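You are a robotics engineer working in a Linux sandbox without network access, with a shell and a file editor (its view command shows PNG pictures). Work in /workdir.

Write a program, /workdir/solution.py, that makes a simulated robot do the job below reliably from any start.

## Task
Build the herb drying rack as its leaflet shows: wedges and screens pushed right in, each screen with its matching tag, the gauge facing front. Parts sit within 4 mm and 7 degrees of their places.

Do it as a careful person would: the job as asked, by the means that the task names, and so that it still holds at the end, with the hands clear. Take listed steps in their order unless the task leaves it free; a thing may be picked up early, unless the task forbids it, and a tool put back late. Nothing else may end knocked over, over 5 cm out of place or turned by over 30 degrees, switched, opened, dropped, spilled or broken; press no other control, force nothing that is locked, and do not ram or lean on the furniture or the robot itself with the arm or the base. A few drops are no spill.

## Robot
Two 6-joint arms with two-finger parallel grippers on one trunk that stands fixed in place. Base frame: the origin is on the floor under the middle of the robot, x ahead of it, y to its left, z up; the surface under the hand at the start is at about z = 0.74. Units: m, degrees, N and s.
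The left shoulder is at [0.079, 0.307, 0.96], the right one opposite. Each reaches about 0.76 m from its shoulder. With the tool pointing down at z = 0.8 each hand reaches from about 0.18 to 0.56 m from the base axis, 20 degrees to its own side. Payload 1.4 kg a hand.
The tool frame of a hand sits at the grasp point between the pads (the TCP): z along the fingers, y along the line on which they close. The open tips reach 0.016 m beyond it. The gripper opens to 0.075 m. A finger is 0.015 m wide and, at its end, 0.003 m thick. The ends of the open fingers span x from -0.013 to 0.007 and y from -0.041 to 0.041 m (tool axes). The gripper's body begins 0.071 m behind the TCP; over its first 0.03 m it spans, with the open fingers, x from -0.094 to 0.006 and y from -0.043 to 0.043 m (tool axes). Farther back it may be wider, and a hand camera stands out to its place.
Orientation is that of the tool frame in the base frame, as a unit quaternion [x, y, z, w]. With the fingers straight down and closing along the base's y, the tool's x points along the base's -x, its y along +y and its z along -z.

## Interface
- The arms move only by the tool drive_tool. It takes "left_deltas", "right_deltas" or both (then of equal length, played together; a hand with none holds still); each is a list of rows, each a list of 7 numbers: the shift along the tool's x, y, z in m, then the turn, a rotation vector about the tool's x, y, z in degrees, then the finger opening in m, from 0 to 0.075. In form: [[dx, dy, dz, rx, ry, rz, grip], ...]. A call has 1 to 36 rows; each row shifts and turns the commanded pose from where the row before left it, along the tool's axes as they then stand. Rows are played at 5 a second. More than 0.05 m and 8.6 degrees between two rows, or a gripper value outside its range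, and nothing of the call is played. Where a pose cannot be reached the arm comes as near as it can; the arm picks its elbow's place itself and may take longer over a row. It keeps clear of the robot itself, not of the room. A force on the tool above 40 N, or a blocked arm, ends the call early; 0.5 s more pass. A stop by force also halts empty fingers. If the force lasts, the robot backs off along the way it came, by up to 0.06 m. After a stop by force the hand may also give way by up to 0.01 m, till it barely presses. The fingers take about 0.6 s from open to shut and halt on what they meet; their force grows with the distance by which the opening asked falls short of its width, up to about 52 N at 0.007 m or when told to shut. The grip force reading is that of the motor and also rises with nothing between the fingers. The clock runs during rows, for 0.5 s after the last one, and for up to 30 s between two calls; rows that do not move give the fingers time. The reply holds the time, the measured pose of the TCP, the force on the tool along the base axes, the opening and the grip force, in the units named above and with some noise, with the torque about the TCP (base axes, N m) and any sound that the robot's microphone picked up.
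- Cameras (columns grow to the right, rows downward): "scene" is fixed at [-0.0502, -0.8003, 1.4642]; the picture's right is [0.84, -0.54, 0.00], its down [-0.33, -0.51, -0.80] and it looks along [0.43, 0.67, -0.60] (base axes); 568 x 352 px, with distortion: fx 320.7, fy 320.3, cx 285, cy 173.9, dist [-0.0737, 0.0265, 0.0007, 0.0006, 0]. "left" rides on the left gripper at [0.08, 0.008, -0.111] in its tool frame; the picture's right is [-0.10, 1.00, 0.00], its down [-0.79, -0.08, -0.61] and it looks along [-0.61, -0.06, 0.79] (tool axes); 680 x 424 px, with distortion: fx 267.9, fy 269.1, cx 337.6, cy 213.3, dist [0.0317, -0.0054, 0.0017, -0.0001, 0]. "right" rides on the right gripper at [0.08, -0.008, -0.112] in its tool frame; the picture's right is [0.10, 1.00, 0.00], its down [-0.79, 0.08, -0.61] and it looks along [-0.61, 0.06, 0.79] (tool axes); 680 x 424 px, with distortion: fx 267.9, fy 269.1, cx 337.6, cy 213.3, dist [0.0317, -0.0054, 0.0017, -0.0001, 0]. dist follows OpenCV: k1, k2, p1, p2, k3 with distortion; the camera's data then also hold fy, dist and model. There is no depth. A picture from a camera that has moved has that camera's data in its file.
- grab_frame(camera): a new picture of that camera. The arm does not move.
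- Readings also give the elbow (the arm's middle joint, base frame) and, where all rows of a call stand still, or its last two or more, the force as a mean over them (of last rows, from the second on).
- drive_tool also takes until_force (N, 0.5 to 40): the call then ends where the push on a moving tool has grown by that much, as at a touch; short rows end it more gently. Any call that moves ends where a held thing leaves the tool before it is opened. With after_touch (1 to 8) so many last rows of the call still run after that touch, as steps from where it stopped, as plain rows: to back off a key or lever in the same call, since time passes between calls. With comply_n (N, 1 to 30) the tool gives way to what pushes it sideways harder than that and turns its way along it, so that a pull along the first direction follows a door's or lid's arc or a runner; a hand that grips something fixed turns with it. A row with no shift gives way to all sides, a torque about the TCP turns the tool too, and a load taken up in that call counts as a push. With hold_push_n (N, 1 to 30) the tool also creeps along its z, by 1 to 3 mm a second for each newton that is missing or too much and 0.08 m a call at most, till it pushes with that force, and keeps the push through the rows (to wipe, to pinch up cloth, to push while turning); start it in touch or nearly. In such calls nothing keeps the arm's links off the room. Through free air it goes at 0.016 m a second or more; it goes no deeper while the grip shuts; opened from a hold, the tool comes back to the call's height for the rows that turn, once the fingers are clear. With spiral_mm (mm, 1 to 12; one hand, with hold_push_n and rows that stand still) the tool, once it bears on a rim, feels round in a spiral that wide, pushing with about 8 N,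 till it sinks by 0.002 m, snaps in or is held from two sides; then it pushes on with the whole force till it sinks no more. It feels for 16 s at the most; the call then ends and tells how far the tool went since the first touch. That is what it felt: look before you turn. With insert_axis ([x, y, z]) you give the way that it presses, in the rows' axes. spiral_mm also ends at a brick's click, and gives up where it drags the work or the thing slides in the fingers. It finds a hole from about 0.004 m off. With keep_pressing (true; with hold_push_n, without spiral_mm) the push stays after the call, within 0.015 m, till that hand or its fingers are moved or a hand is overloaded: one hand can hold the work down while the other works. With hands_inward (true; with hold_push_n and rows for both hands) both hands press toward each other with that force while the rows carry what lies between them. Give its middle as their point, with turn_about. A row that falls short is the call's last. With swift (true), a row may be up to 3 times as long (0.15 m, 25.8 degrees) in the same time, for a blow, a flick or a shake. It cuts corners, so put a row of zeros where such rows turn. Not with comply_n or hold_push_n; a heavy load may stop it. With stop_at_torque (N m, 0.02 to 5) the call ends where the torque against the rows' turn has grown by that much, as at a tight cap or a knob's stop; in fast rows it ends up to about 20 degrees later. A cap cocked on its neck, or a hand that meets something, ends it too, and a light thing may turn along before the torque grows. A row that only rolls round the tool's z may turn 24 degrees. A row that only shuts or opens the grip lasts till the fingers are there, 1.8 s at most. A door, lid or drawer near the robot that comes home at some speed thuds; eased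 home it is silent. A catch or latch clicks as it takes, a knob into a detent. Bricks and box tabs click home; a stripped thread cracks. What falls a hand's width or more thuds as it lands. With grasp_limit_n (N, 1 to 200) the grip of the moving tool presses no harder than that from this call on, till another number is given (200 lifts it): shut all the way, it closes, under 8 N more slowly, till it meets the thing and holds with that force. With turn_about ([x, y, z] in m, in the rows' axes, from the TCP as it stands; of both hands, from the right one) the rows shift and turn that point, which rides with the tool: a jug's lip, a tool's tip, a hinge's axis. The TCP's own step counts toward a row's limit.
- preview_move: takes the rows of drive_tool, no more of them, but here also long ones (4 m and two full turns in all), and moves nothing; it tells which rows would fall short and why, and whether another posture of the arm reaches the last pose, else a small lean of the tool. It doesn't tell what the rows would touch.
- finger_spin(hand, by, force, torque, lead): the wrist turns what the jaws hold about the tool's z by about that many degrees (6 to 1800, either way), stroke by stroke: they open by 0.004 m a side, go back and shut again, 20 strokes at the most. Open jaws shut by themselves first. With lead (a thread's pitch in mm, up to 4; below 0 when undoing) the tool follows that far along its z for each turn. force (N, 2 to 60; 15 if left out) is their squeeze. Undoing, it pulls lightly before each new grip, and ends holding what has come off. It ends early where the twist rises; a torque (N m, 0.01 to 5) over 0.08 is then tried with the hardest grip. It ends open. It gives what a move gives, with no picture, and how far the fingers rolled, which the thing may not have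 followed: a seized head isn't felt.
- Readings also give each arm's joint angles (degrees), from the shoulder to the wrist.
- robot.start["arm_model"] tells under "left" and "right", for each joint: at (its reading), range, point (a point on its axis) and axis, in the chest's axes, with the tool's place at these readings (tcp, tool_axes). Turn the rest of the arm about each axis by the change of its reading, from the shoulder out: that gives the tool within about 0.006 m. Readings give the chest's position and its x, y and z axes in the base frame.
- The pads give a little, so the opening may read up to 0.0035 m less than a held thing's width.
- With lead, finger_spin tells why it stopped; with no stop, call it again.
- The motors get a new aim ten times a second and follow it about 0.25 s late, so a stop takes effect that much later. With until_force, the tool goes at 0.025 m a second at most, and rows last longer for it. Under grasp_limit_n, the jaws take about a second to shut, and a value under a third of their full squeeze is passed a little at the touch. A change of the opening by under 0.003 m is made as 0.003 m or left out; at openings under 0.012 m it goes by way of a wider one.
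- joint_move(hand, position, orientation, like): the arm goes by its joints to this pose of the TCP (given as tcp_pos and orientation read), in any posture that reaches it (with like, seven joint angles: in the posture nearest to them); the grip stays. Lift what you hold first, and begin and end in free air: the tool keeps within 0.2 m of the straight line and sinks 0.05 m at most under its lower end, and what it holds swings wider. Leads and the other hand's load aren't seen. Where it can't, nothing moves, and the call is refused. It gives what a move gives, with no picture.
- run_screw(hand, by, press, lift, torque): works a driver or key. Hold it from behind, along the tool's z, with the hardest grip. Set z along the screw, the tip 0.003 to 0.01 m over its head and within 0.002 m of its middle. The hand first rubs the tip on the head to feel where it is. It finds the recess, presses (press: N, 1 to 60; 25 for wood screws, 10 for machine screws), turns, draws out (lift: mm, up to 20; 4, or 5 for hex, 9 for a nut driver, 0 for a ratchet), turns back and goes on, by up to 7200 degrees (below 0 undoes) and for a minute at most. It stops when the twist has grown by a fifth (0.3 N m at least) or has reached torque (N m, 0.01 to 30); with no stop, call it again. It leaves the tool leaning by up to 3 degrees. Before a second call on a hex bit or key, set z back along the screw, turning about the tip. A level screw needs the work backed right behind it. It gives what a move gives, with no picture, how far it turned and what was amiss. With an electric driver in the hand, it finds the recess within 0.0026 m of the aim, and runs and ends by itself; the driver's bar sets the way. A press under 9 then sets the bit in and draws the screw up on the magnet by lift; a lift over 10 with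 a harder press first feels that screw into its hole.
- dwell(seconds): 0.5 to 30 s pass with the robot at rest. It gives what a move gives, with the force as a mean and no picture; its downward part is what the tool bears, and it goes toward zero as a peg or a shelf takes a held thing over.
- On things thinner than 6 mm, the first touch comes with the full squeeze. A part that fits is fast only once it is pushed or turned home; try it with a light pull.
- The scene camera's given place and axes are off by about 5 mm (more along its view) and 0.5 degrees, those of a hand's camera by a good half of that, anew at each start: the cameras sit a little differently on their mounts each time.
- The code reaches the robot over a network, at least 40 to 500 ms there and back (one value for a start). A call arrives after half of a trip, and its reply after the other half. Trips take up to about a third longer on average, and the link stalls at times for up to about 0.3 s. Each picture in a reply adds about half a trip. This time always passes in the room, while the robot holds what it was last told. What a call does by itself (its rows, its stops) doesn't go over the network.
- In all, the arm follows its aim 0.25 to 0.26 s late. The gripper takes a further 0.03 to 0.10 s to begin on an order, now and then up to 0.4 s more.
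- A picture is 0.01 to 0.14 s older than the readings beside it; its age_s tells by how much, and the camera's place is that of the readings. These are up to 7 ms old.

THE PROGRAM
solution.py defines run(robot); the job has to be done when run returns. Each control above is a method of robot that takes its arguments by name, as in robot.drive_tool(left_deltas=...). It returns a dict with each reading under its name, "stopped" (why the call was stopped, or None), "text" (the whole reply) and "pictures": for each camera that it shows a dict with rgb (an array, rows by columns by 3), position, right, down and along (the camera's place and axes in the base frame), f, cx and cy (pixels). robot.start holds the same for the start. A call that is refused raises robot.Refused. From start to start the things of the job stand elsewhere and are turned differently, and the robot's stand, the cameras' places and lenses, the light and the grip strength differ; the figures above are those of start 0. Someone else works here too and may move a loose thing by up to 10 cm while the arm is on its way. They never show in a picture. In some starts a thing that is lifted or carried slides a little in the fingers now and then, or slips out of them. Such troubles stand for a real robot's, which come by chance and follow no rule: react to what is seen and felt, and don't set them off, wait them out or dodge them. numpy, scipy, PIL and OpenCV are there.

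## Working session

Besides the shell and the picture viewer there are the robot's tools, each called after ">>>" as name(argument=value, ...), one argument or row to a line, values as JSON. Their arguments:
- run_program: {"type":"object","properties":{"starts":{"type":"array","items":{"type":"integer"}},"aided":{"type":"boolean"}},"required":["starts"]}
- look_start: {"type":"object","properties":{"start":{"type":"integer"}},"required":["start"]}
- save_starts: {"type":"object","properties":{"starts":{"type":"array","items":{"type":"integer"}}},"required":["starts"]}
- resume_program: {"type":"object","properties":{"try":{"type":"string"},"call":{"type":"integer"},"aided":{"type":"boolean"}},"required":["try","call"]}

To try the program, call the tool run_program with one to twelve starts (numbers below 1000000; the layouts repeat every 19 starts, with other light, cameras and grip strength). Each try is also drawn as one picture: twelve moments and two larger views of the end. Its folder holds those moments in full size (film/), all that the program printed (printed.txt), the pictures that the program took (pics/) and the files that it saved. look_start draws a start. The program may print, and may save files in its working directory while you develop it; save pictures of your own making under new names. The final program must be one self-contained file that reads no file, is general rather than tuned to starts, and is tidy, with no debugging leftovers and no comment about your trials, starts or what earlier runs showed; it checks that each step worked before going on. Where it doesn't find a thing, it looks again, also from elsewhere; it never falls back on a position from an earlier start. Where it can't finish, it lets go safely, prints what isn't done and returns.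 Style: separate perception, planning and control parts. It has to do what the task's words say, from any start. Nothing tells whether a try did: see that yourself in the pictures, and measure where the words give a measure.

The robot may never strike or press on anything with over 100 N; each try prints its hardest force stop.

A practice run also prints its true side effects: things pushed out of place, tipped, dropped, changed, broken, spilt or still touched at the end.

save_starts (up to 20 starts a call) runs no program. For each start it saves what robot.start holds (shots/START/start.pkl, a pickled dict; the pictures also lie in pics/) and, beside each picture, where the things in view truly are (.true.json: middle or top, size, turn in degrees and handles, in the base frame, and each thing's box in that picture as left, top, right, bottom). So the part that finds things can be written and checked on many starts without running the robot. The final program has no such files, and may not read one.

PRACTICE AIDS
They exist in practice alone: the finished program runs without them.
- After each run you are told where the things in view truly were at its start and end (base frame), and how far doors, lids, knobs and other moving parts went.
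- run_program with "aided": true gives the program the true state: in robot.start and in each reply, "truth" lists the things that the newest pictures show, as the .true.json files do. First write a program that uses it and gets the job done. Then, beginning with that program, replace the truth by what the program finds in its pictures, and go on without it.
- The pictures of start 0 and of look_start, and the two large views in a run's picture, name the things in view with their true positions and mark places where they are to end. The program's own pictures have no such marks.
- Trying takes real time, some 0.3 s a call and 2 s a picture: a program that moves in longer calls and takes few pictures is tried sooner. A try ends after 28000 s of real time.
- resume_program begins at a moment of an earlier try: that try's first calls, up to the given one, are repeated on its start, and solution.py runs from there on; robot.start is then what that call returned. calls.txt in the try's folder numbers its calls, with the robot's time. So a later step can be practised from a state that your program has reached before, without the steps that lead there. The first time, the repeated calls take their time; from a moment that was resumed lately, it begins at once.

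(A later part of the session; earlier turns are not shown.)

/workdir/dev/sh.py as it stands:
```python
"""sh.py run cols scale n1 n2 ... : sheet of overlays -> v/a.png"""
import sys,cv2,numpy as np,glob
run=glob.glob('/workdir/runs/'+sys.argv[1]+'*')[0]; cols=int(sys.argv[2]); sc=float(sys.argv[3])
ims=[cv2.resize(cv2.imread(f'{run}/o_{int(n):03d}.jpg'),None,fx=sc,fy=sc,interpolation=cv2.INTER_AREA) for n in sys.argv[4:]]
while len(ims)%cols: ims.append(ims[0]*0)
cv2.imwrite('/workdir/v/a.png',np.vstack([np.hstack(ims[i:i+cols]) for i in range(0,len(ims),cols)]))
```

```bash
cd /workdir; python3 dev/sh.py 037_start15 3 0.6 155 176 177 178 179 180; cat dev/zo.py; cat src/42_picture.py
```

```text
"""zo.py RUN scale n,x,y,half ... : zoomed overlay crops -> v/a.png"""
import sys,cv2,numpy as np,glob
run=glob.glob('/workdir/runs/'+sys.argv[1]+'*')[0]; size=int(sys.argv[2]); ims=[]
for a in sys.argv[3:]:
    n,x,y,h=map(int,a.split(',')); im=cv2.imread(f'{run}/o_{n:03d}.jpg'); im=cv2.copyMakeBorder(im,h,h,h,h,0)
    ims.append(cv2.resize(im[y:y+2*h,x:x+2*h],(size,size),interpolation=cv2.INTER_CUBIC))
cv2.imwrite('/workdir/v/a.png',np.hstack(ims))
# ==================================================================================================
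# Perception: edges and colours in a picture
# ==================================================================================================

GAMMA = 2.2
DARK_FLOOR = (25 / 255) ** GAMMA
EDGE_BINS = 12
COLOUR_WEIGHT = 0.7
EVIDENCE_UNIT = 1 / 40
SIZE_DOUBT = 0.6            # pixels

# Each paint's hue in degrees and its saturation, each followed by its tolerance.
PAINTS = {
    "teal": (120, 65, 0.2, 0.17), "pine": (29, 9, 0.58, 0.2), "cherry": (22, 6, 0.62, 0.15),
    "walnut": (22, 6, 0.6, 0.15), "red": (7, 8, 0.72, 0.2), "brass": (36, 16, 0.85, 0.24),
    "dial": (40, 120, 0.1, 0.28), "nettle": (82, 31, 0.64, 0.3), "nettle bed": (78, 18, 0.7, 0.3),
    "calendula": (25, 8, 0.92, 0.19), "calendula bed": (25, 8, 0.95, 0.2), "lavender": (305, 48, 0.42, 0.22),
    "lavender bed": (295, 35, 0.42, 0.22), "chamomile": (44, 11, 0.8, 0.26), "chamomile bed": (42, 10, 0.72, 0.28),
}


class Lens:
    """A pinhole camera; pictures are straightened to fit it."""

    def __init__(self, data):
        self.height, self.width = data["rgb"].shape[:2]
        self.focal, self.middle = data["f"], np.array([data["cx"], data["cy"]])
        actual, ideal = (np.array([[data["f"], 0, data["cx"]], [0, fy, data["cy"]], [0, 0, 1]])
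                         for fy in (data.get("fy", data["f"]), data["f"]))
        self.maps = cv2.initUndistortRectifyMap(actual, np.array(data.get("dist", np.zeros(5)), float), None, ideal,
                                                (self.width, self.height), cv2.CV_32FC1)
        self.usable = cv2.erode(self.straighten(np.ones((self.height, self.width), np.float32)), np.ones((9, 9)),
                                borderValue=0) > 0.99

    def straighten(self, image):
        return cv2.remap(image, *self.maps, cv2.INTER_CUBIC)

    def pixels(self, points):
        """The pixels of points in the camera's axes."""
        return points[..., :2] / np.maximum(points[..., 2:], 1e-3) * self.focal + self.middle

    def cells(self, points, step=1):
        """The same as indices into a flattened image, which may be coarser by a step; points out of
        view land on the unusable border."""
        scale = np.float32(self.focal / step) / np.maximum(points[..., 2], np.float32(1e-3))
        columns, rows = (np.clip(points[..., axis] * scale + np.float32((self.middle[axis] + 0.5) / step), 0, size // step - 1)
                         .astype(np.int32) for axis, size in enumerate((self.width, self.height)))
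        return rows * (self.width // step) + columns

    def shows(self, points):
        return self.usable.take(self.cells(points)) & (points[..., 2] > 0.03)

    def rays(self, pixels):
        return np.concatenate([(pixels - self.middle) / self.focal, np.ones(pixels.shape[:-1] + (1,))], -1)


def colour_contrast(change):
    """One number for a relative change of the three colours, with weight on a change of hue."""
    grey = change.mean(-1, keepdims=True)
    return np.sqrt(grey[..., 0] ** 2 + 4 * ((change - grey) ** 2).sum(-1))


def edge_strength(contrast):
    return np.clip((contrast - 0.04) / 0.2, 0, 1)


def direction_bins(normal_u, normal_v):
    slopes = normal_v / (np.abs(normal_u) + np.float32(1e-12)) * np.sign(normal_u + np.float32(1e-20))
    return (np.arctan(slopes) * np.float32(EDGE_BINS / np.pi) + np.float32(EDGE_BINS + 0.5)).astype(np.int32) % EDGE_BINS


def map_step(sigma):
    """By how much a map with this blur may be coarser than the picture."""
    return 1 if sigma <= 2 else 2 if sigma <= 4 else 4


def coarser(image, step):
    size = image.shape[1] // step, image.shape[0] // step
    return cv2.resize(image[:size[1] * step, :size[0] * step].astype(np.float32), size, interpolation=cv2.INTER_AREA)


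def blurred(image, sigma, step):
    """A blurred copy of an image, coarser by a step."""
    working = map_step(sigma)
    result = cv2.GaussianBlur(coarser(image, working), (0, 0), sigma / working)
    return cv2.resize(result, (image.shape[1] // step, image.shape[0] // step))


def packed(evidence):
    return np.clip(np.rint(evidence / EVIDENCE_UNIT), -127, 127).astype(np.int8)


class Picture:
    """A hand camera's picture.  pose is where it was taken from, free marks what the arms don't hide."""

    def __init__(self, rgb, lens, arm, free):
        self.lens, self.arm, self.free = lens, arm, free
        self.light = np.maximum(lens.straighten((rgb.astype(np.float32) / 255) ** GAMMA), 0)
        self.pose = arm.camera.pose
        self.matched, self.fits = False, {}
        self._maps = {}

    def edge_offsets(self, pixels, normals, sigma):
        """How far across from each pixel the picture has an edge, and how sure that is (0 to 1)."""
        across = np.arange(-int(3 * sigma) - 2, int(3 * sigma) + 2.1, 0.5)
        along = np.linspace(-2, 2, 3)
        grid = (pixels[:, None, None] + across[:, None, None] * normals[:, None, None]
                + along[:, None] * (normals[:, ::-1] * (-1, 1))[:, None, None]).astype(np.float32)
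        grid = grid.reshape(len(pixels), -1, 2)
        profile = cv2.remap(self.light, grid, None, cv2.INTER_LINEAR, borderMode=cv2.BORDER_REPLICATE)
        profile = profile.reshape(len(pixels), len(across), len(along), 3).mean(2)
        level = profile.mean((1, 2), keepdims=True) + DARK_FLOOR
        contrast = colour_contrast((profile[:, 4:] - profile[:, :-4]) / level / GAMMA)
        before, here, after = contrast[:, :-2], contrast[:, 1:-1], contrast[:, 2:]
        peak = (here >= before) & (here > after)
        places = across[3:-3] + peak * 0.25 * (before - after) / np.minimum(before - 2 * here + after, -1e-9)
        weights = peak * edge_strength(here) * np.exp(-0.5 * (places / sigma) ** 2)
        total = weights.sum(1)
        return (weights * places).sum(1) / (total + 1e-9), total / (total + 0.15)

    def shows(self, points):
        """Whether points, in the board's frame, fall on free pixels."""
        return self.free.take(self.lens.cells(transform(invert(self.pose), points)))

    @cached_property
    def _thin_edges(self):
        """The pixels on thinned edges: their flat indices, strengths and directions."""
        logs = cv2.GaussianBlur(np.log(self.light + DARK_FLOOR) / GAMMA, (0, 0), 0.7)
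        grey = logs.mean(2, keepdims=True)
        channels = np.concatenate([grey, 2 * (logs - grey)], 2)
        du, dv = (cv2.Sobel(channels, cv2.CV_32F, *order, scale=0.3) for order in ((1, 0), (0, 1)))
        uu, vv, uv = (np.einsum("ijk,ijk->ij", a, b) for a, b in ((du, du), (dv, dv), (du, dv)))
        contrast, angle = np.sqrt(np.hypot(uu - vv, 2 * uv)), 0.5 * np.arctan2(2 * uv, uu - vv)
        rows, columns = np.indices(angle.shape, np.float32)
        strength = edge_strength(contrast) * self.free
        for sign in (1, -1):
            beside = cv2.remap(contrast, columns + sign * np.cos(angle), rows + sign * np.sin(angle), cv2.INTER_LINEAR)
            strength[contrast < beside] = 0
        indices = np.flatnonzero(strength)
        return indices, strength.take(indices), angle.take(indices)

    def edge_evidence(self, bins, points, sigma):
        """For points in the camera's axes, the log odds of an edge of some direction near each,
        against the clutter around."""
        step = map_step(sigma)
        if sigma not in self._maps:
            indices, strength, angle = self._thin_edges
            floor, free, edges, maps = 0.03 / sigma, coarser(self.free, step) > 0.9, np.zeros(self.free.shape, np.float32), []
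            for direction in np.arange(EDGE_BINS) * np.pi / EDGE_BINS:
                edges.put(indices, strength * np.exp(11 * (np.cos(2 * (angle - direction)) - 1)))
                near, around = blurred(edges, sigma, step), blurred(edges, 8 + 3 * sigma, step)
                maps.append(packed(np.log((floor + near) / (floor + around)) * free))
            self._maps[sigma] = np.array(maps)
        maps = self._maps[sigma]
        return maps.take(bins * maps[0].size + self.lens.cells(points, step)) * np.float32(EVIDENCE_UNIT)

    @cached_property
    def _hsv(self):
        return cv2.cvtColor(coarser(self.light, 2) ** np.float32(1 / GAMMA), cv2.COLOR_RGB2HSV)

    def paint_evidence(self, paint, points, sigma, spot=False):
        """For points in the camera's axes, from -1 to 1, whether they have a paint's colour.  For a
        mere spot of it, wide stretches of that colour count for little."""
        step, key = max(2, map_step(sigma)), (paint, sigma, spot)
        if key not in self._maps:
            hue, hue_tolerance, saturation, saturation_tolerance = PAINTS[paint]
            hues, saturations, values = cv2.split(self._hsv)
            off = np.square(np.square(((hues - hue + 180) % 360 - 180) / hue_tolerance))
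            off += np.square(np.square((saturations - saturation) / saturation_tolerance))
            evidence = (2 / (1 + off) - 1) * np.clip((values - 0.03) / 0.07, 0, 1) * coarser(self.free, 2)
            evidence[(evidence < 0) & (values > 0.97)] *= 0.2
            if spot:
                evidence -= np.clip(1.5 * blurred(np.maximum(evidence, 0), 16, 1) - 0.4, 0, 1) * (evidence > 0)
            self._maps[key] = packed(blurred(evidence, sigma / 2, step // 2) * (coarser(self.free, step) > 0.9))
        return self._maps[key].take(self.lens.cells(points, step)) * np.float32(EVIDENCE_UNIT)


def edge_geometry(lens, camera, edges):
    """For edge samples in the board's frame: pixels, normals in the picture, how each sample moves
    along its normal with a twist of its body, and pixels per metre across and along the edge."""
    local = edges.moved(invert(camera))
    depth = np.maximum(local.points[:, 2:], 1e-3)
    slopes = local.points[:, :2] / depth
    tangents = (local.ways[:, :2] - slopes * local.ways[:, 2:]) * lens.focal / depth
    normals = unit(tangents)[:, ::-1] * (-1, 1)
    pushes = np.column_stack([normals, -(normals * slopes).sum(1)]) * lens.focal / depth @ camera[:3, :3].T
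    return (lens.pixels(local.points), normals, np.hstack([pushes, np.cross(edges.points, pushes)]),
            length(pushes), length(tangents))


def edge_weights(trust, lines, across_scale, along_pixels):
    """Weights of edge samples, such that a whole line counts no more than its model is worth."""
    weights = trust * np.minimum(along_pixels / 3, 1) / 0.5 ** 2
    line_variance = 0.25 ** 2 + (0.2 * MM * across_scale) ** 2
    return weights / (1 + 0.5 * line_variance * np.bincount(lines, weights)[lines])


def edge_information(lens, camera, edges, rows, weights):
    """The matrix that takes edge offsets to the pull on a body's twist.  Glare and blur make things look
    a little larger or smaller than they are, so size is allowed to tell only so much about distance."""
    middle = edges.points.mean(0)
    sight, size = middle - camera[:3, 3], max(length(edges.points - middle).mean(), 3 * MM)
    swelling = rows[:, :3] @ sight * length(sight) * SIZE_DOUBT / (lens.focal * size)
    weighted = rows.T * weights
    return weighted - np.outer(weighted @ swelling, weights * swelling) / (1 + weights @ swelling ** 2)


def edge_equations(picture, camera, body, edges, sigma):
    """The normal equations for the twist that would lay edges of a body on those of a picture."""
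    edges = edges.moved(body.pose)
    pixels, normals, rows, across, along = edge_geometry(picture.lens, camera, edges)
    offsets, trust = picture.edge_offsets(pixels, normals, sigma)
    weights = edge_weights(trust, edges.labels, across, along * body.shape.spacing) / max(1, sigma) ** 2
    pulls = edge_information(picture.lens, camera, edges, rows, weights)
    return pulls @ rows, pulls @ offsets


def applied(matrices, vectors):
    """Each of many matrices times each of many vectors, with the components on the last axis."""
    products = matrices.reshape(-1, vectors.shape[1]).astype(np.float32) @ vectors.T.astype(np.float32)
    return np.swapaxes(products.reshape(len(matrices), -1, len(vectors)), 1, 2)


def match_scores(shape, poses, picture, sigma, hidden=(False, False)):
    """How well a shape, at each of many poses, explains the edges and colours of a picture.  hidden
    marks edge and face samples to leave out.  The more blurred the picture, the fewer samples are used."""
    every = 1 + sigma // 2
    (edges, edges_seen), (faces, faces_seen) = ((samples[::every], (seen & ~np.asarray(out))[:, ::every])
                                                for (samples, seen), out in zip(shape.sketch, hidden))
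    placed = invert(picture.pose) @ poses
    views = np.argmax((invert(placed)[:, :3, 3] - shape.centre).astype(np.float32) @ VIEW_DIRECTIONS.T, 1)
    rotations = placed[:, :3, :3]
    carried = np.concatenate([rotations, np.cross(placed[:, :3, 3:], rotations, axis=1)], 2)[:, :2]
    normals = applied(carried, np.hstack([np.cross(edges.points, edges.ways), edges.ways]))
    points = applied(placed[:, :3], np.pad(edges.points, ((0, 0), (0, 1)), constant_values=1))
    evidence = picture.edge_evidence(direction_bins(normals[..., 0], normals[..., 1]), points, sigma)
    scores = (evidence * edges_seen[views]).mean(1)
    for paint in np.unique(faces.labels):
        painted = faces.labels == paint
        points = applied(placed[:, :3], np.pad(faces.points[painted], ((0, 0), (0, 1)), constant_values=1))
        evidence = picture.paint_evidence(paint, points, sigma, shape.small) * faces_seen[:, painted][views]
        scores += COLOUR_WEIGHT * evidence.sum(1) / len(faces)
    return scores


def climb_peaks(score, samples, widths, sigmas, rng, peaks, size=14, children=60):
    """Finds separate peaks of a score, starting from rows of parameters.  Each peak gets a small
    population that evolves while the pictures are blurred less and less; weak peaks drop out.
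    widths are the parameters' rough peak widths.  Returns the best rows and their scores."""
    scores = np.concatenate([score(chunk, sigmas[0]) for chunk in np.array_split(samples, 1 + len(samples) // 1500)])
    seeds = []
    while len(seeds) < peaks and np.isfinite(scores).any():
        seeds.append(samples[scores.argmax()])
        scores[length((samples - seeds[-1]) / widths) < 1.5] = -np.inf
    groups = np.array(seeds)[:, None] + 0.6 * widths * rng.normal(size=(len(seeds), children, len(widths)))
    groups[:, 0] = seeds
    for number, sigma in enumerate(sigmas):
        scores = score(groups.reshape(-1, len(widths)), sigma).reshape(groups.shape[:2])
        kept = np.argsort(-scores.max(1))[:max(3, int(peaks * 0.85 ** number))]
        best = np.take_along_axis(groups[kept], np.argsort(-scores[kept], 1)[:, :size, None], 1)
        picks = best[np.arange(len(best))[:, None], rng.integers(size, size=(3, len(best), children))]
        trials = (picks[0] + best[:, :1]) / 2 + rng.uniform(0.3, 1.1, picks.shape[1:3] + (1,)) * (picks[1] - picks[2])
        groups = np.concatenate([best, trials], 1)
    return best[:, 0], scores[kept].max(1)
```

View /workdir/v/a.png

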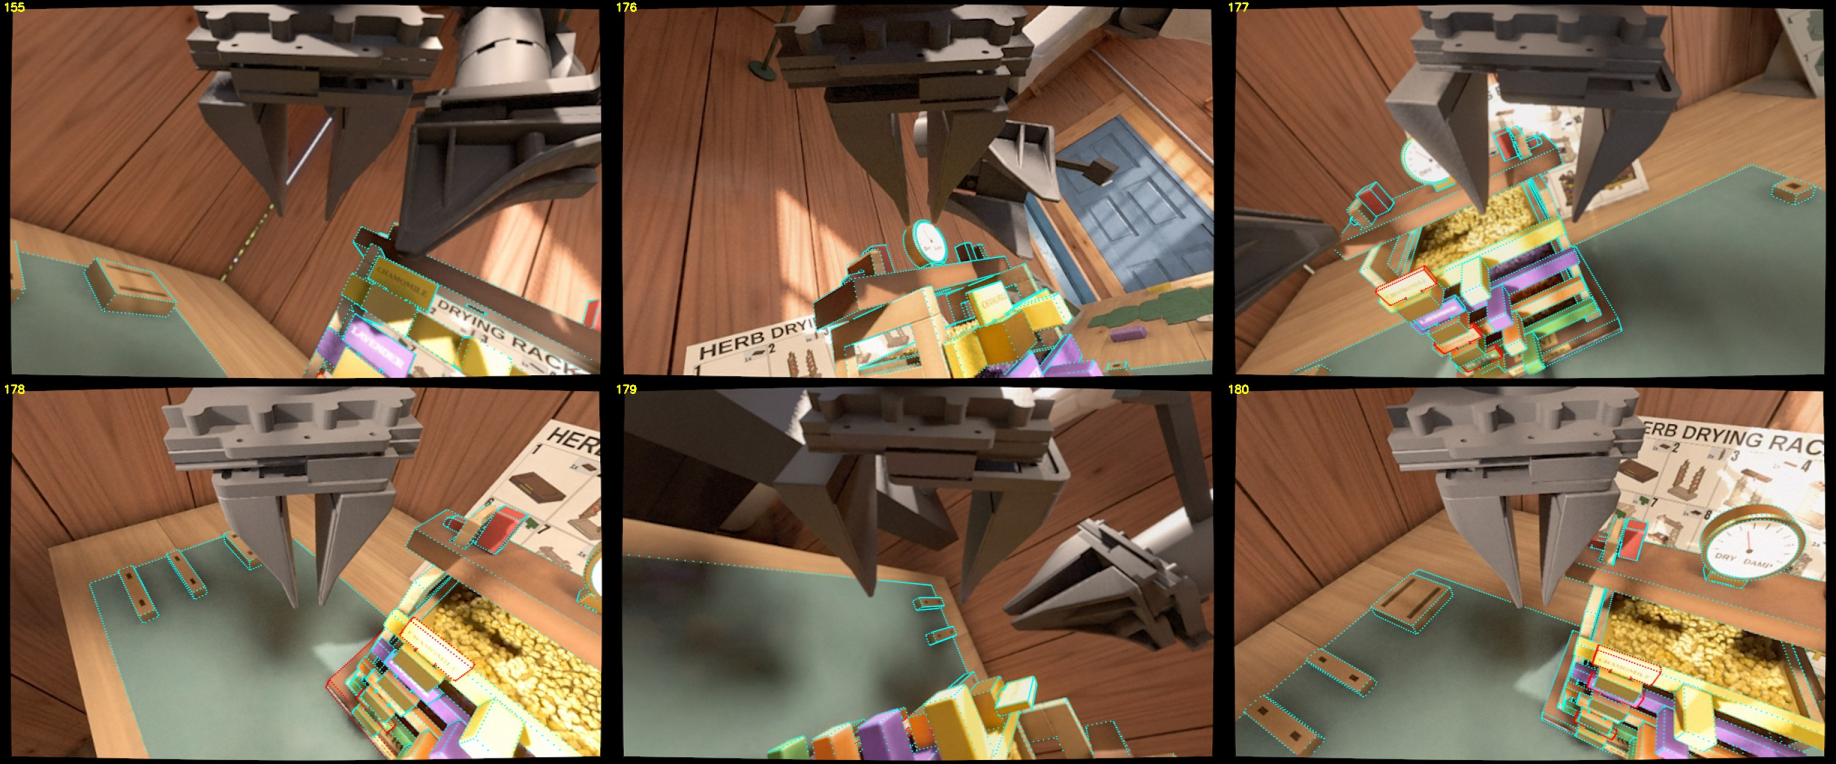

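```bash
cd /workdir; ls runs/037_start15/pics | sed -n '345,362p' | tr '\n' ' '; ls runs/037_start15/pics | wc -l; sed -n '1,150p' src/44_world.py
```

```text
1298_right.json 1298_right.png 1300_left.json 1300_left.png 1302_left.json 1302_left.png 1304_left.json 1304_left.png 1307_right.json 1307_right.png 1309_left.json 1309_left.png 1312_left.json 1312_left.png 1314_left.json 1314_left.png 1318_right.json 1318_right.png 2086
# ==================================================================================================
# Perception: fitting the estimate to pictures
# ==================================================================================================

USUAL_BOARD = shift_mm(445, -40, 752)
BOARD_SPREAD = spread((60, 90, 1), (0.02, 0.02, 5))
SEARCH_ABOVE = 2.5          # pixels of doubt from which edges are no longer matched without a search
EDGE_SIGMAS = (2.5, 2, 1.6, 1.3, 1, 1, 0.8, 0.8)
SURELY_THERE, LIKELY_THERE, HARDLY_THERE = 0.85, 0.6, 0.3
GOOD_FIT = 0.35
GOOD_PICTURE = 0.4
TELLING_EXTENT = 120        # pixels of edges, fewer of which can't tell one pose from another
LARGE_EXTENT = 300
FRESH_GRIP = spread((1.5, 0.5, 1.5), (0.5, 2.5, 0.5))
LIGHT_GRIP = spread((1.2, 0.5, 1.2), (0.5, 0.7, 0.5))
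RACK_SHIFT = spread((8, 8, 0), (0, 0, 4))
HEAVY_SLIDE = spread((7, 0.2, 7), (0.2, 12, 0.2))
LIGHT_SLIDE = spread((7, 0.2, 7), (0.2, 2, 0.2))


def slide_spread(part):
    return LIGHT_SLIDE if part.shape.small else HEAVY_SLIDE


def read_tool(reply, side):
    return make_pose(reply[side + "_tcp_pos"], Rotation.from_quat(reply[side + "_orientation"]).as_matrix())


def read_joints(reply, side):
    return solve_joints(invert(ARM_ROOTS[side]) @ read_tool(reply, side))


def hand_hulls(opening):
    """The faces of convex solids that cover a hand's fingers and body."""
    fingers = [(hull + opening / 2 * Y) * (1, side, 1) for hull in FINGER_HULLS for side in (1, -1)]
    return [np.unique(ConvexHull(points).equations.round(6), axis=0) - (0, 0, 0, 0.7 * MM)
            for points in [box_corners(HAND_BODY), *fingers]]


@dataclass
class Fit:
    """How a body's expected look agrees with a picture; extent is its visible edges in pixels."""
    edges: float
    colour: float
    extent: float

    @property
    def score(self):
        return min(self.edges + max(0.4 * self.colour, 0.25 * self.colour), 2 * self.edges)

    @staticmethod
    def joined(fits):
        extent = sum(fit.extent for fit in fits)
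        edges, colour = sum(np.array([fit.edges, fit.colour]) * fit.extent for fit in fits) / max(extent, 1)
        return Fit(edges, colour, extent)


class Sight:
    """Everything that can hide something from an arm's camera, as it stands at one moment."""

    def __init__(self, world, arm):
        self.lens, self.mount = world.lenses[arm], arm.camera.value
        self.bodies = [(body.shape, invert(body.pose)) for body in world.bodies if body.known]
        other = world.other_arm(arm)
        self.own_hulls, self.other_hulls = hand_hulls(arm.opening), hand_hulls(other.opening)
        self.other_tool = other.pose
        behind_hand = (SPHERE_LINKS != 6) | (SPHERE_RADII != HAND_BODY_SPHERE)
        self.spheres = sphere_centres(other.links_at(other.joints))[behind_hand], SPHERE_RADII[behind_hand]

    def behind_arms(self, camera, points):
        hidden = spheres_hide(camera[:3, 3], points, *self.spheres)
        for tool, hulls in ((camera @ invert(self.mount), self.own_hulls), (self.other_tool, self.other_hulls)):
            eye, local = place_of(invert(tool), camera[:3, 3]), transform(invert(tool), points)
            for planes in hulls:
                hidden |= hull_hides(eye, local, planes)
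        return hidden

    def behind_bodies(self, camera, points):
        points, hidden = points + 1.5 * MM * unit(camera[:3, 3] - points), np.zeros(len(points), bool)
        for shape, back in self.bodies:
            eye, local = place_of(back, camera[:3, 3]), transform(back, points)
            near = boxes_hide(eye, local, shape.bounds) & ~hidden
            hidden[near] = boxes_hide(eye, local[near], shape.boxes)
        return hidden

    def sees(self, camera, points, free=None):
        """Which points are in view; a picture's free pixels may stand in for the arms."""
        local = transform(invert(camera), points)
        seen = self.lens.shows(local)
        if seen.any():
            seen[seen] = ~self.behind_arms(camera, points[seen]) if free is None else free.take(self.lens.cells(local[seen]))
            seen[seen] = ~self.behind_bodies(camera, points[seen])
        return seen

    def visible(self, camera, body, samples, free=None):
        return samples[self.sees(camera, transform(body.pose, samples.lifted()), free)]

    def hidden_sketch(self, camera, body):
        return [self.behind_bodies(camera, transform(body.pose, samples.lifted())) for samples, _ in body.shape.sketch]

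    def free_pixels(self, camera):
        lens = self.lens
        grid = np.stack(np.meshgrid(np.arange(1.5, lens.width, 4), np.arange(1.5, lens.height, 4)), -1)
        hidden = self.behind_arms(camera, transform(camera, lens.rays(grid).reshape(-1, 3))).reshape(grid.shape[:2])
        hidden = cv2.resize(hidden.astype(np.uint8), (lens.width, lens.height), interpolation=cv2.INTER_NEAREST)
        return lens.usable & (hidden == 0)


class World:
    """What is believed about the robot and the things, and how pictures improve that."""

    def __init__(self, start):
        self.estimate = Estimate()
        self.rng = np.random.default_rng(0)
        self.robot = self.estimate.add(Frame(None, invert(USUAL_BOARD)), np.zeros(6))
        self.estimate.loosen(self.robot, BOARD_SPREAD, np.eye(4))
        self.arms, self.lenses = [Arm(side, self.robot) for side in SIDES], {}
        for arm in self.arms:
            data = start["pictures"][arm.side]
            axes = Rotation.from_matrix(np.column_stack([data["right"], data["down"], data["along"]])).as_matrix()
            arm.camera.value = invert(read_tool(start, arm.side)) @ make_pose(data["position"], axes)
            arm.joints = read_joints(start, arm.side)
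            self.estimate.add(arm.parent, ROOT_ERROR_SPREAD)
            self.estimate.add(arm, JOINT_ERROR_SPREAD)
            self.estimate.add(arm.camera, CAMERA_ERROR_SPREAD)
            self.lenses[arm] = Lens(data)
        self.board = Body("work board", board_shape())
        self.bodies = [self.board]
        self.base = self.add(Body("rack base", base_shape(), None, BASE_PLACE), spread((0.7, 0.7, 0.1), (0, 0, 0.2)))
        self.searching = True           # whether there may be parts in places that aren't known
        self.disturbed = False          # whether the rack has been touched
        self.seats = leaflet_seats()
        self.parts = [self.add(Part(seat.kind), np.zeros(6)) for seat in self.seats]

    def add(self, body, spreads):
        self.bodies.append(body)
        return self.estimate.add(body, spreads)

    def lose(self, part):
        """Takes a part, and all that it holds, to be no longer where it was."""
        for other in self.held_by(part):
            self.lose(other)
        if part.seat is not None:
            part.seat.part, part.seat.done = None, False
        part.value, part.lost_at = part.pose, part.centre
        part.parent, part.seat, part.known = None, None, False

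    def holders_of(self, seat):
        return [holder.part for holder in seat.holders] or [self.base]
```

```bash
cd /workdir; ls runs/037_start15/pics | grep "^7[67]" | grep png | tr '\n' ' '; cat > dev/t32.py <<'E'
import cv2,numpy as np
for f,(x,y) in (('774_left',(435/612*680,(650-382)/382*424)),('770_left',((990-612)/612*680,298/382*424)),('772_right',((1405-1224)/612*680,285/382*424))):
    im=cv2.imread(f'/workdir/runs/037_start15/pics/{f}.png')[::-1,::-1,::-1]
    x,y=int(x),int(y); print(f,im[y-2:y+3,x-2:x+3].reshape(-1,3).mean(0),im.reshape(-1,3).max(0),np.percentile(im.reshape(-1,3),99.5,axis=0))
E
python3 dev/t32.py
```

```text
763_left.png 765_right.png 769_right.png 776_right.png [ WARN:0@0.008] global loadsave.cpp:275 findDecoder imread_('/workdir/runs/037_start15/pics/774_left.png'): can't open/read file: check file path/integrity
Traceback (most recent call last):
  File "/workdir/dev/t32.py", line 3, in <module>
    im=cv2.imread(f'/workdir/runs/037_start15/pics/{f}.png')[::-1,::-1,::-1]
       ~~~~~~~~~~~~~~~~~~~~~~~~~~~~~~~~~~~~~~~~~~~~~~~~~~~~~^^^^^^^^^^^^^^^^
TypeError: 'NoneType' object is not subscriptable
```

```bash
cd /workdir; ls runs/037_start15/pics | grep "^\(0\?17[5-9]\)_" | grep png | tr '\n' ' '; sed -n '768,776p' runs/037_start15/calls.txt | cut -c1-150
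```

```text
177_right.png 768 1881.8 s grab_frame
769 1888.7 s drive_tool
770 1888.9 s grab_frame
771 1894.1 s drive_tool
772 1894.3 s grab_frame
773 1902.6 s drive_tool
774 1902.8 s grab_frame
775 1907.0 s dwell
776 1914.9 s drive_tool
```

```bash
cd /workdir; ls runs/037_start15/pics | grep png | sort -n | sed -n '176,184p' | tr '\n' ' '; ls runs/037_start15/pics | grep png | sort -n | head -5
```

```text
826_left.png 828_left.png 830_right.png 832_left.png 834_right.png 836_left.png 839_right.png 841_left.png 843_left.png 000_left.png
000_right.png
000_scene.png
003_left.png
004_right.png
```

```bash
cd /workdir; sed -i "s/774_left/836_left/; s/770_left/832_left/; s/772_right/834_right/" dev/t32.py; python3 dev/t32.py
```

```text
836_left [252.56 250.16 216.36] [255 255 255] [255. 255. 247.]
832_left [246.92 241.   209.24] [255 251 255] [251. 243. 237.]
834_right [235.68 232.48 203.84] [247 238 244] [239. 234. 232.]
```

```bash
cd /workdir; for s in 1 2 6 7 10 12 15 17; do echo $s $(stat -c %y runs/037_start$s/start.pkl | cut -c12-19) $(stat -c %y runs/037_start$s/o_020.jpg | cut -c12-19) $(stat -c %y runs/037_start$s/log.txt | cut -c12-19) $(tail -1 runs/037_start$s/calls.txt); done; free -m; df -h /workdir | tail -1; grep -a " c3[0-6][0-9] " runs/037_start2/log.txt | cut -c7-200 | sed 's/trim \[[^]]*\] //; s/  */ /g' | sed -n '1,200p' | awk '/STEP left wedge/{f=1} 1' | tail -62
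```

```text
1 02:33:39 02:36:10 03:32:04 755 1872.5 s drive_tool
2 02:33:40 02:36:27 03:53:17 985 2505.4 s drive_tool
6 02:33:16 02:35:36 03:32:36 836 1859.6 s drive_tool
7 02:33:16 02:35:48 02:50:35 244 575.6 s drive_tool
10 02:33:41 02:36:18 03:33:26 841 1957.3 s drive_tool
12 02:33:16 02:36:05 03:54:12 948 2591.8 s drive_tool
15 02:33:15 02:35:59 05:35:44 2577 7767.8 s drive_tool
17 02:33:37 02:36:02 03:25:00 709 1718.2 s drive_tool
               total        used        free      shared  buff/cache   available
Mem:            3984         361        3473          13         387        3623
Swap:              0           0           0
/dev/vda        252G  5.0G   77G   7% /
c310 width 13.0 force 51
c311 settle err [-2.4 0.4 -2.6] f [-0.7, -0.2, -1.1] 
c312 pic 63 right OK 1.27 wedw 0.95/0.8/115
c312 ERR wedge [-3.4 0.7 -0.1] tilt 2/0
c313 pic 64 right OK 1.30 wedw 0.93/0.8/116
c313 ERR wedge [-3.4 0.6 -0.2] tilt 2/0
c313 set_down wedge
c313 park left
c316 travel err [0.9 0.2 2.4] f [0.3, 0.3, 0.6] 
c317 pic 65 right OK 1.02 wedw 1.14/0.1/116
c318 pic 66 right OK 1.02 wedw 1.17/0.1/117
c320 settle err [ 0.3 -0.4 -0.5] f [-1.4, -1.9, 0.3] 
c321 glide err [-0.3 0.2 0.6] f [0.6, 0.7, 1.3] 
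c322 relax err [-0.4 0.1 0.5] f [-0.3, 0.6, 0.4] 
c325 pic 67 right OK 1.00 wedw 0.98/0.1/247
c325 plan wedge l13 c0.76 (-139.4 124.7 21.8|-127.4 -45.1 -0.2) > (65.1 42.5 242.5|-0.1 -45.2 0.1) short 19
c325 take wedge
c326 park right
c331 pic 68 left OK 0.66 wedw 0.81/0.4/291
c332 settle err [0.8 1. 1.1] f [-1.0, 0.5, -0.8] 
c334 settle err [0.4 0.2 0.6] f [0.0, 0.4, 0.5] 
c335 width 13.0 force 51
c336 settle err [-1.3 0.1 -3.3] f [0.7, 1.7, -1.0] 
c337 pic 69 left OK 0.79 wedw 0.83/0.2/253
c337 insert wedge
c339 travel err [-1.5 -1. 3.3] f [-0.5, 1.1, -1.6] 
c339 observe 
c340 pic 70 left OK 0.66 wedw 0.78/0.1/251
c340 in hand moved [-1.4 -0. -0.6 0.9 8.2 -0. ]
c340 ERR wedge [-0.6 -0.1 0.5] tilt 8/2
c340 path right 4s ok
c343 pic 71 right OK 0.88 wedw 0.82/0.5/151
c343 in hand moved [-1.3 0.1 2.1 0. -0.6 0.1]
c343 ERR wedge [ 2.2 -0.3 -0. ] tilt 7/2
c343 seek 
c345 settle err [-0.5 -0.9 -0.1] f [5.6, -5.6, 1.7] rem 12.7/5 side [-0.6 0. -0. -0.6 0. -0.1]
c347 settle err [-0.2 -1.1 0.2] f [0.9, -2.3, 1.2] rem 8.9/5 side [-0.5 -0. -0.8 -0.6 -0. -0.9]
c348 glide err [1.3 1.3 1.4] f [1.5, -2.6, -0.2] rem -9.2/5 side [1.4 0. 1.7 1.5 0. 1.8]
c349 pic 72 right OK 0.86 wedw 1.04/0.3/27
c349 LEAN 9.2
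c349 ERR wedge [ 2.9 -0.2 -0. ] tilt 1/10
c349 -> True
c349 advance 
c350 relax err [-1. -1.5 0.5] f [1.8, -1.8, 0.5] rem 1.3/5 side [1.4 0.1 2.1 1.6 0.1 1.2]
c353 pic 73 left OK 0.63 wedw 0.74/-0.3/275
c353 LEAN 6.0
c353 sits_right wedge
c356 pic 74 left OK 0.84 wedw 0.41/0.3/319
c359 pic 75 left OK 0.62 wedw 0.28/0.5/245
c361 pic 76 left OK 0.71 wedw 0.22/0.7/197
c361 LEAN 4.9
c361 !! Setback the wedge isn't seen in its seat
c361 recover 
c362 locate wedge [left wedge]
c364 pic 77 left OK 0.74 wedw 0.41/0.4/293
c364 LEAN 6.9
c364 ERR wedge [ 2.9 -0.1 -2.6] tilt 5/9
c366 pic 78 left OK 0.71 wedw -0.01/0.3/295
c366 ERR wedge [ 2.8 -0. -2.6] tilt 5/9
c366 search wedge
c366 scan 0.1300
c368 pic 79 left OK 0.71 
```

```bash
cd /workdir; cat > dev/t33.py <<'E'
import sys,re,glob,numpy as np
for f in sorted(glob.glob('/workdir/runs/%s*/log.txt'%sys.argv[1])):
    L=open(f,errors='replace').read().split('\n')
    for i,l in enumerate(L):
        if 'in hand moved' in l:
            d=np.array(l.split('[')[1].split(']')[0].split(),float)
            if abs(d[4])>2.5 or np.linalg.norm(d[:3])>5:
                prev=next((x for x in L[i-2:i-4:-1] if 'ERR' in x),'')
                print(f.split('/')[-2][4:],re.sub(' +',' ',L[i-1][6:70]),'|',d[[0,2,4]],'|',re.sub(' +',' ',L[i+1][12:]) if 'ERR' in L[i+1] else 'fine')
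E
python3 dev/t33.py 037
```

```text
start1 c227 pic 50 right OK 1.18 wedw 1.02/0.7/266 | [1.9 6.4 3.9] |  ERR wedge [-1. 2.4 -4.1] tilt 86/91
start1 c694 pic 149 left OK 0.97 gaug 1.09/0.0/16 | [ 3.  -4.8  0.4] | fine
start10 c116 pic 35 right OK 0.51 sidf -0.08/0.6/1108 topb 1.18/0.9/1 | [11.2  7.2 17.7] |  ERR top b [ -0.5 -4.5 -12.7] tilt 17/0
start10 c138 pic 43 right OK 0.88 topb 0.94/0.9/1219 | [ -8.3  -9.8 -17.4] | fine
start10 c577 pic 126 left OK 1.25 lavs 1.04/0.4/1185 | [-0.2  0.1  4.3] |  ERR laven [4.7 0.7 0.1] tilt 4/5
start10 c597 LEAN -0.0 | [-0.1 -0.2  4. ] | fine
start10 c705 LEAN -1.9 | [ 0.2  0.2 -4.2] |  ERR chamo [-3.8 0.9 -0. ] tilt 4/4
start10 c727 LEAN 0.2 | [-0.4 -0.2  7.1] | fine
start12 c472 pic 80 right OK 1.29 nett 0.99/0.2/103 | [-1.4 -2.  -6.3] |  ERR nettl [-1.4 1.8 -0.7] tilt 6/1
start15 c123 pic 35 right OK 0.55 worb -0.15/-0.2/774 topb 0.98/0.8/10 | [ 4.8  3.8 12. ] |  ERR top b [-3. 1.3 -0.1] tilt 19/7
start15 c128 pic 36 right OK 1.10 topb 1.10/0.8/928 | [ -4.2  -5.8 -12.3] | fine
start15 c312 pic 64 right OK 0.94 nets 1.01/0.7/1130 | [-0.1  0.   3.1] | fine
start15 c425 pic 88 left OK 0.79 nett 0.69/0.5/287 | [-1.   0.9  2.7] | fine
start2 c165 pic 40 left OK 0.89 topb 1.16/-0.2/1089 | [-4.8 -4.1 -4. ] |  ERR top b [0.8 2.4 6.6] tilt 4/0
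start2 c340 pic 70 left OK 0.66 wedw 0.78/0.1/251 | [-1.4 -0.6  8.2] |  ERR wedge [-0.6 -0.1 0.5] tilt 8/2
start2 c722 pic 164 left OK 1.19 lavt 1.02/-0.4/157 | [-1.7 -2.6  5.2] |  ERR laven [3.6 1. 2.9] tilt 6/1
start2 c881 pic 200 left OK 0.98 chat 1.06/-0.8/112 | [ 0.7 -1.3 -6.9] |  ERR chamo [ 3.5 1.8 -0.7] tilt 7/1
start2 c893 pic 205 right OK 0.91 chat 0.79/0.4/321 | [ 0.2 -1.   5.5] | fine
start2 c929 pic 212 right OK 0.91 gaug 1.15/0.2/606 | [-0.2  0.1 -5. ] |  ERR gauge [1.7 0.3 0.6] tilt 4/1
start6 c59 pic 23 left OK 0.76 sidf 0.76/-0.1/1081 | [ 4.1  3.9 -0.2] | fine
start6 c378 pic 79 left OK 1.39 nett 1.07/0.7/159 | [ 3.6  3.5 -0.7] | fine
start6 c695 pic 151 left OK 0.86 gaug 0.73/0.7/211 | [-2.8  5.   0.9] | fine
```

```bash
cd /workdir; python3 dev/sh.py 037_start10 3 0.55 34 35 36; cp v/a.png v/b.png; python3 dev/sh.py 037_start15 3 0.55 34 35 36; python3 -c "
import cv2,numpy as np
cv2.imwrite('v/a.png',np.vstack([cv2.imread('v/b.png'),cv2.imread('v/a.png')]))"; grep -a " c1[01][0-9] \| c12[0-2] " runs/037_start10/log.txt | cut -c7-170 | sed 's/trim \[[^]]*\] //; s/  */ /g' | tail -22
```

```text
c103 ERR top b [-6.1 -0. 0.1] tilt 0/0
c104 settle err [-1.5 0.2 -0.4] f [-0.6, 0.0, 1.6] 
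c108 settle err [ 0. -0.2 -0.2] f [0.7, 0.4, -0.1] 
c109 width 47.4 force 55
c110 settle err [-0.3 -0.8 -2.8] f [0.2, 0.6, -3.8] 
c111 pic 34 right OK 1.01 topb 1.24/0.9/1352
c111 ERR top b [-6. 0. 0.9] tilt 0/0
c111 insert top bar
c111 park left
c115 travel err [-0.6 -1.4 3.3] f [-0.6, 0.6, -1.0] 
c115 observe 
c116 pic 35 right OK 0.51 sidf -0.08/0.6/1108 topb 1.18/0.9/1228
c116 in hand moved [11.2 0.4 7.2 -0.1 17.7 0.1]
c116 ERR top b [ -0.5 -4.5 -12.7] tilt 17/0
c118 pic 36 left OK 0.63 topb -0.07/-0.0/833
c118 ERR top b [ -0.5 -4.1 -12.7] tilt 17/0
c120 pic 37 left OK 0.41 sidf -0.02/0.5/979 topb -0.18/0.6/994
c120 ERR top b [ -0.6 -3.6 -12.7] tilt 17/0
c122 pic 38 left OK 0.41 topb -0.11/0.6/1032
c122 ERR top b [ -0.5 -3.6 -12.7] tilt 17/0
c122 !! Setback the top bar has shifted in the fingers
c122 recover 
```

View /workdir/v/a.png

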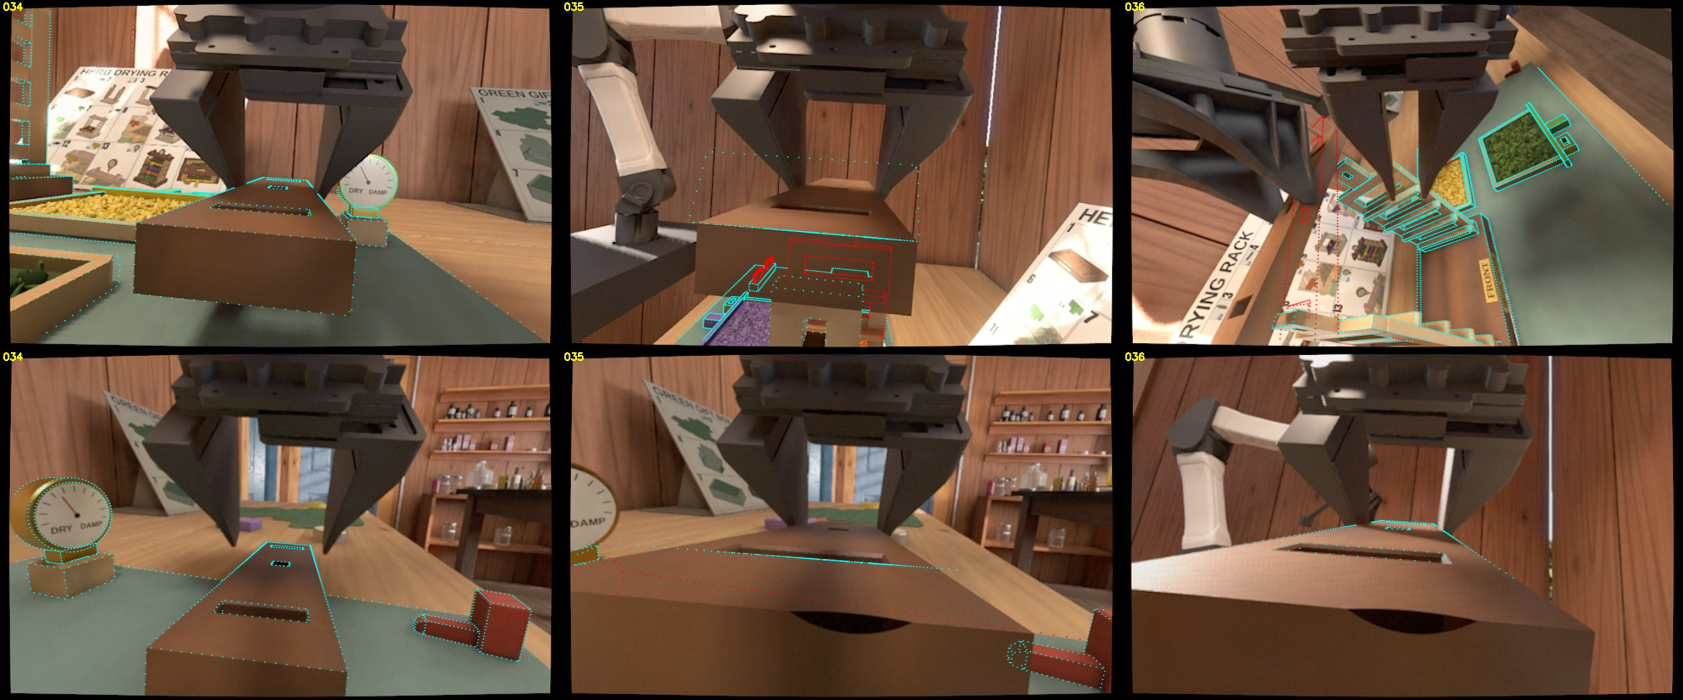

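```bash
cd /workdir; python3 dev/sh.py 037_start2 3 0.55 39 40 41 69 70 164; grep -a " c1[5-9][0-9] " runs/037_start2/log.txt | cut -c7-170 | sed 's/trim \[[^]]*\] //; s/  */ /g' | sed -n '/c160/,/c197/p' | head -50
```

```text
(no output)
```

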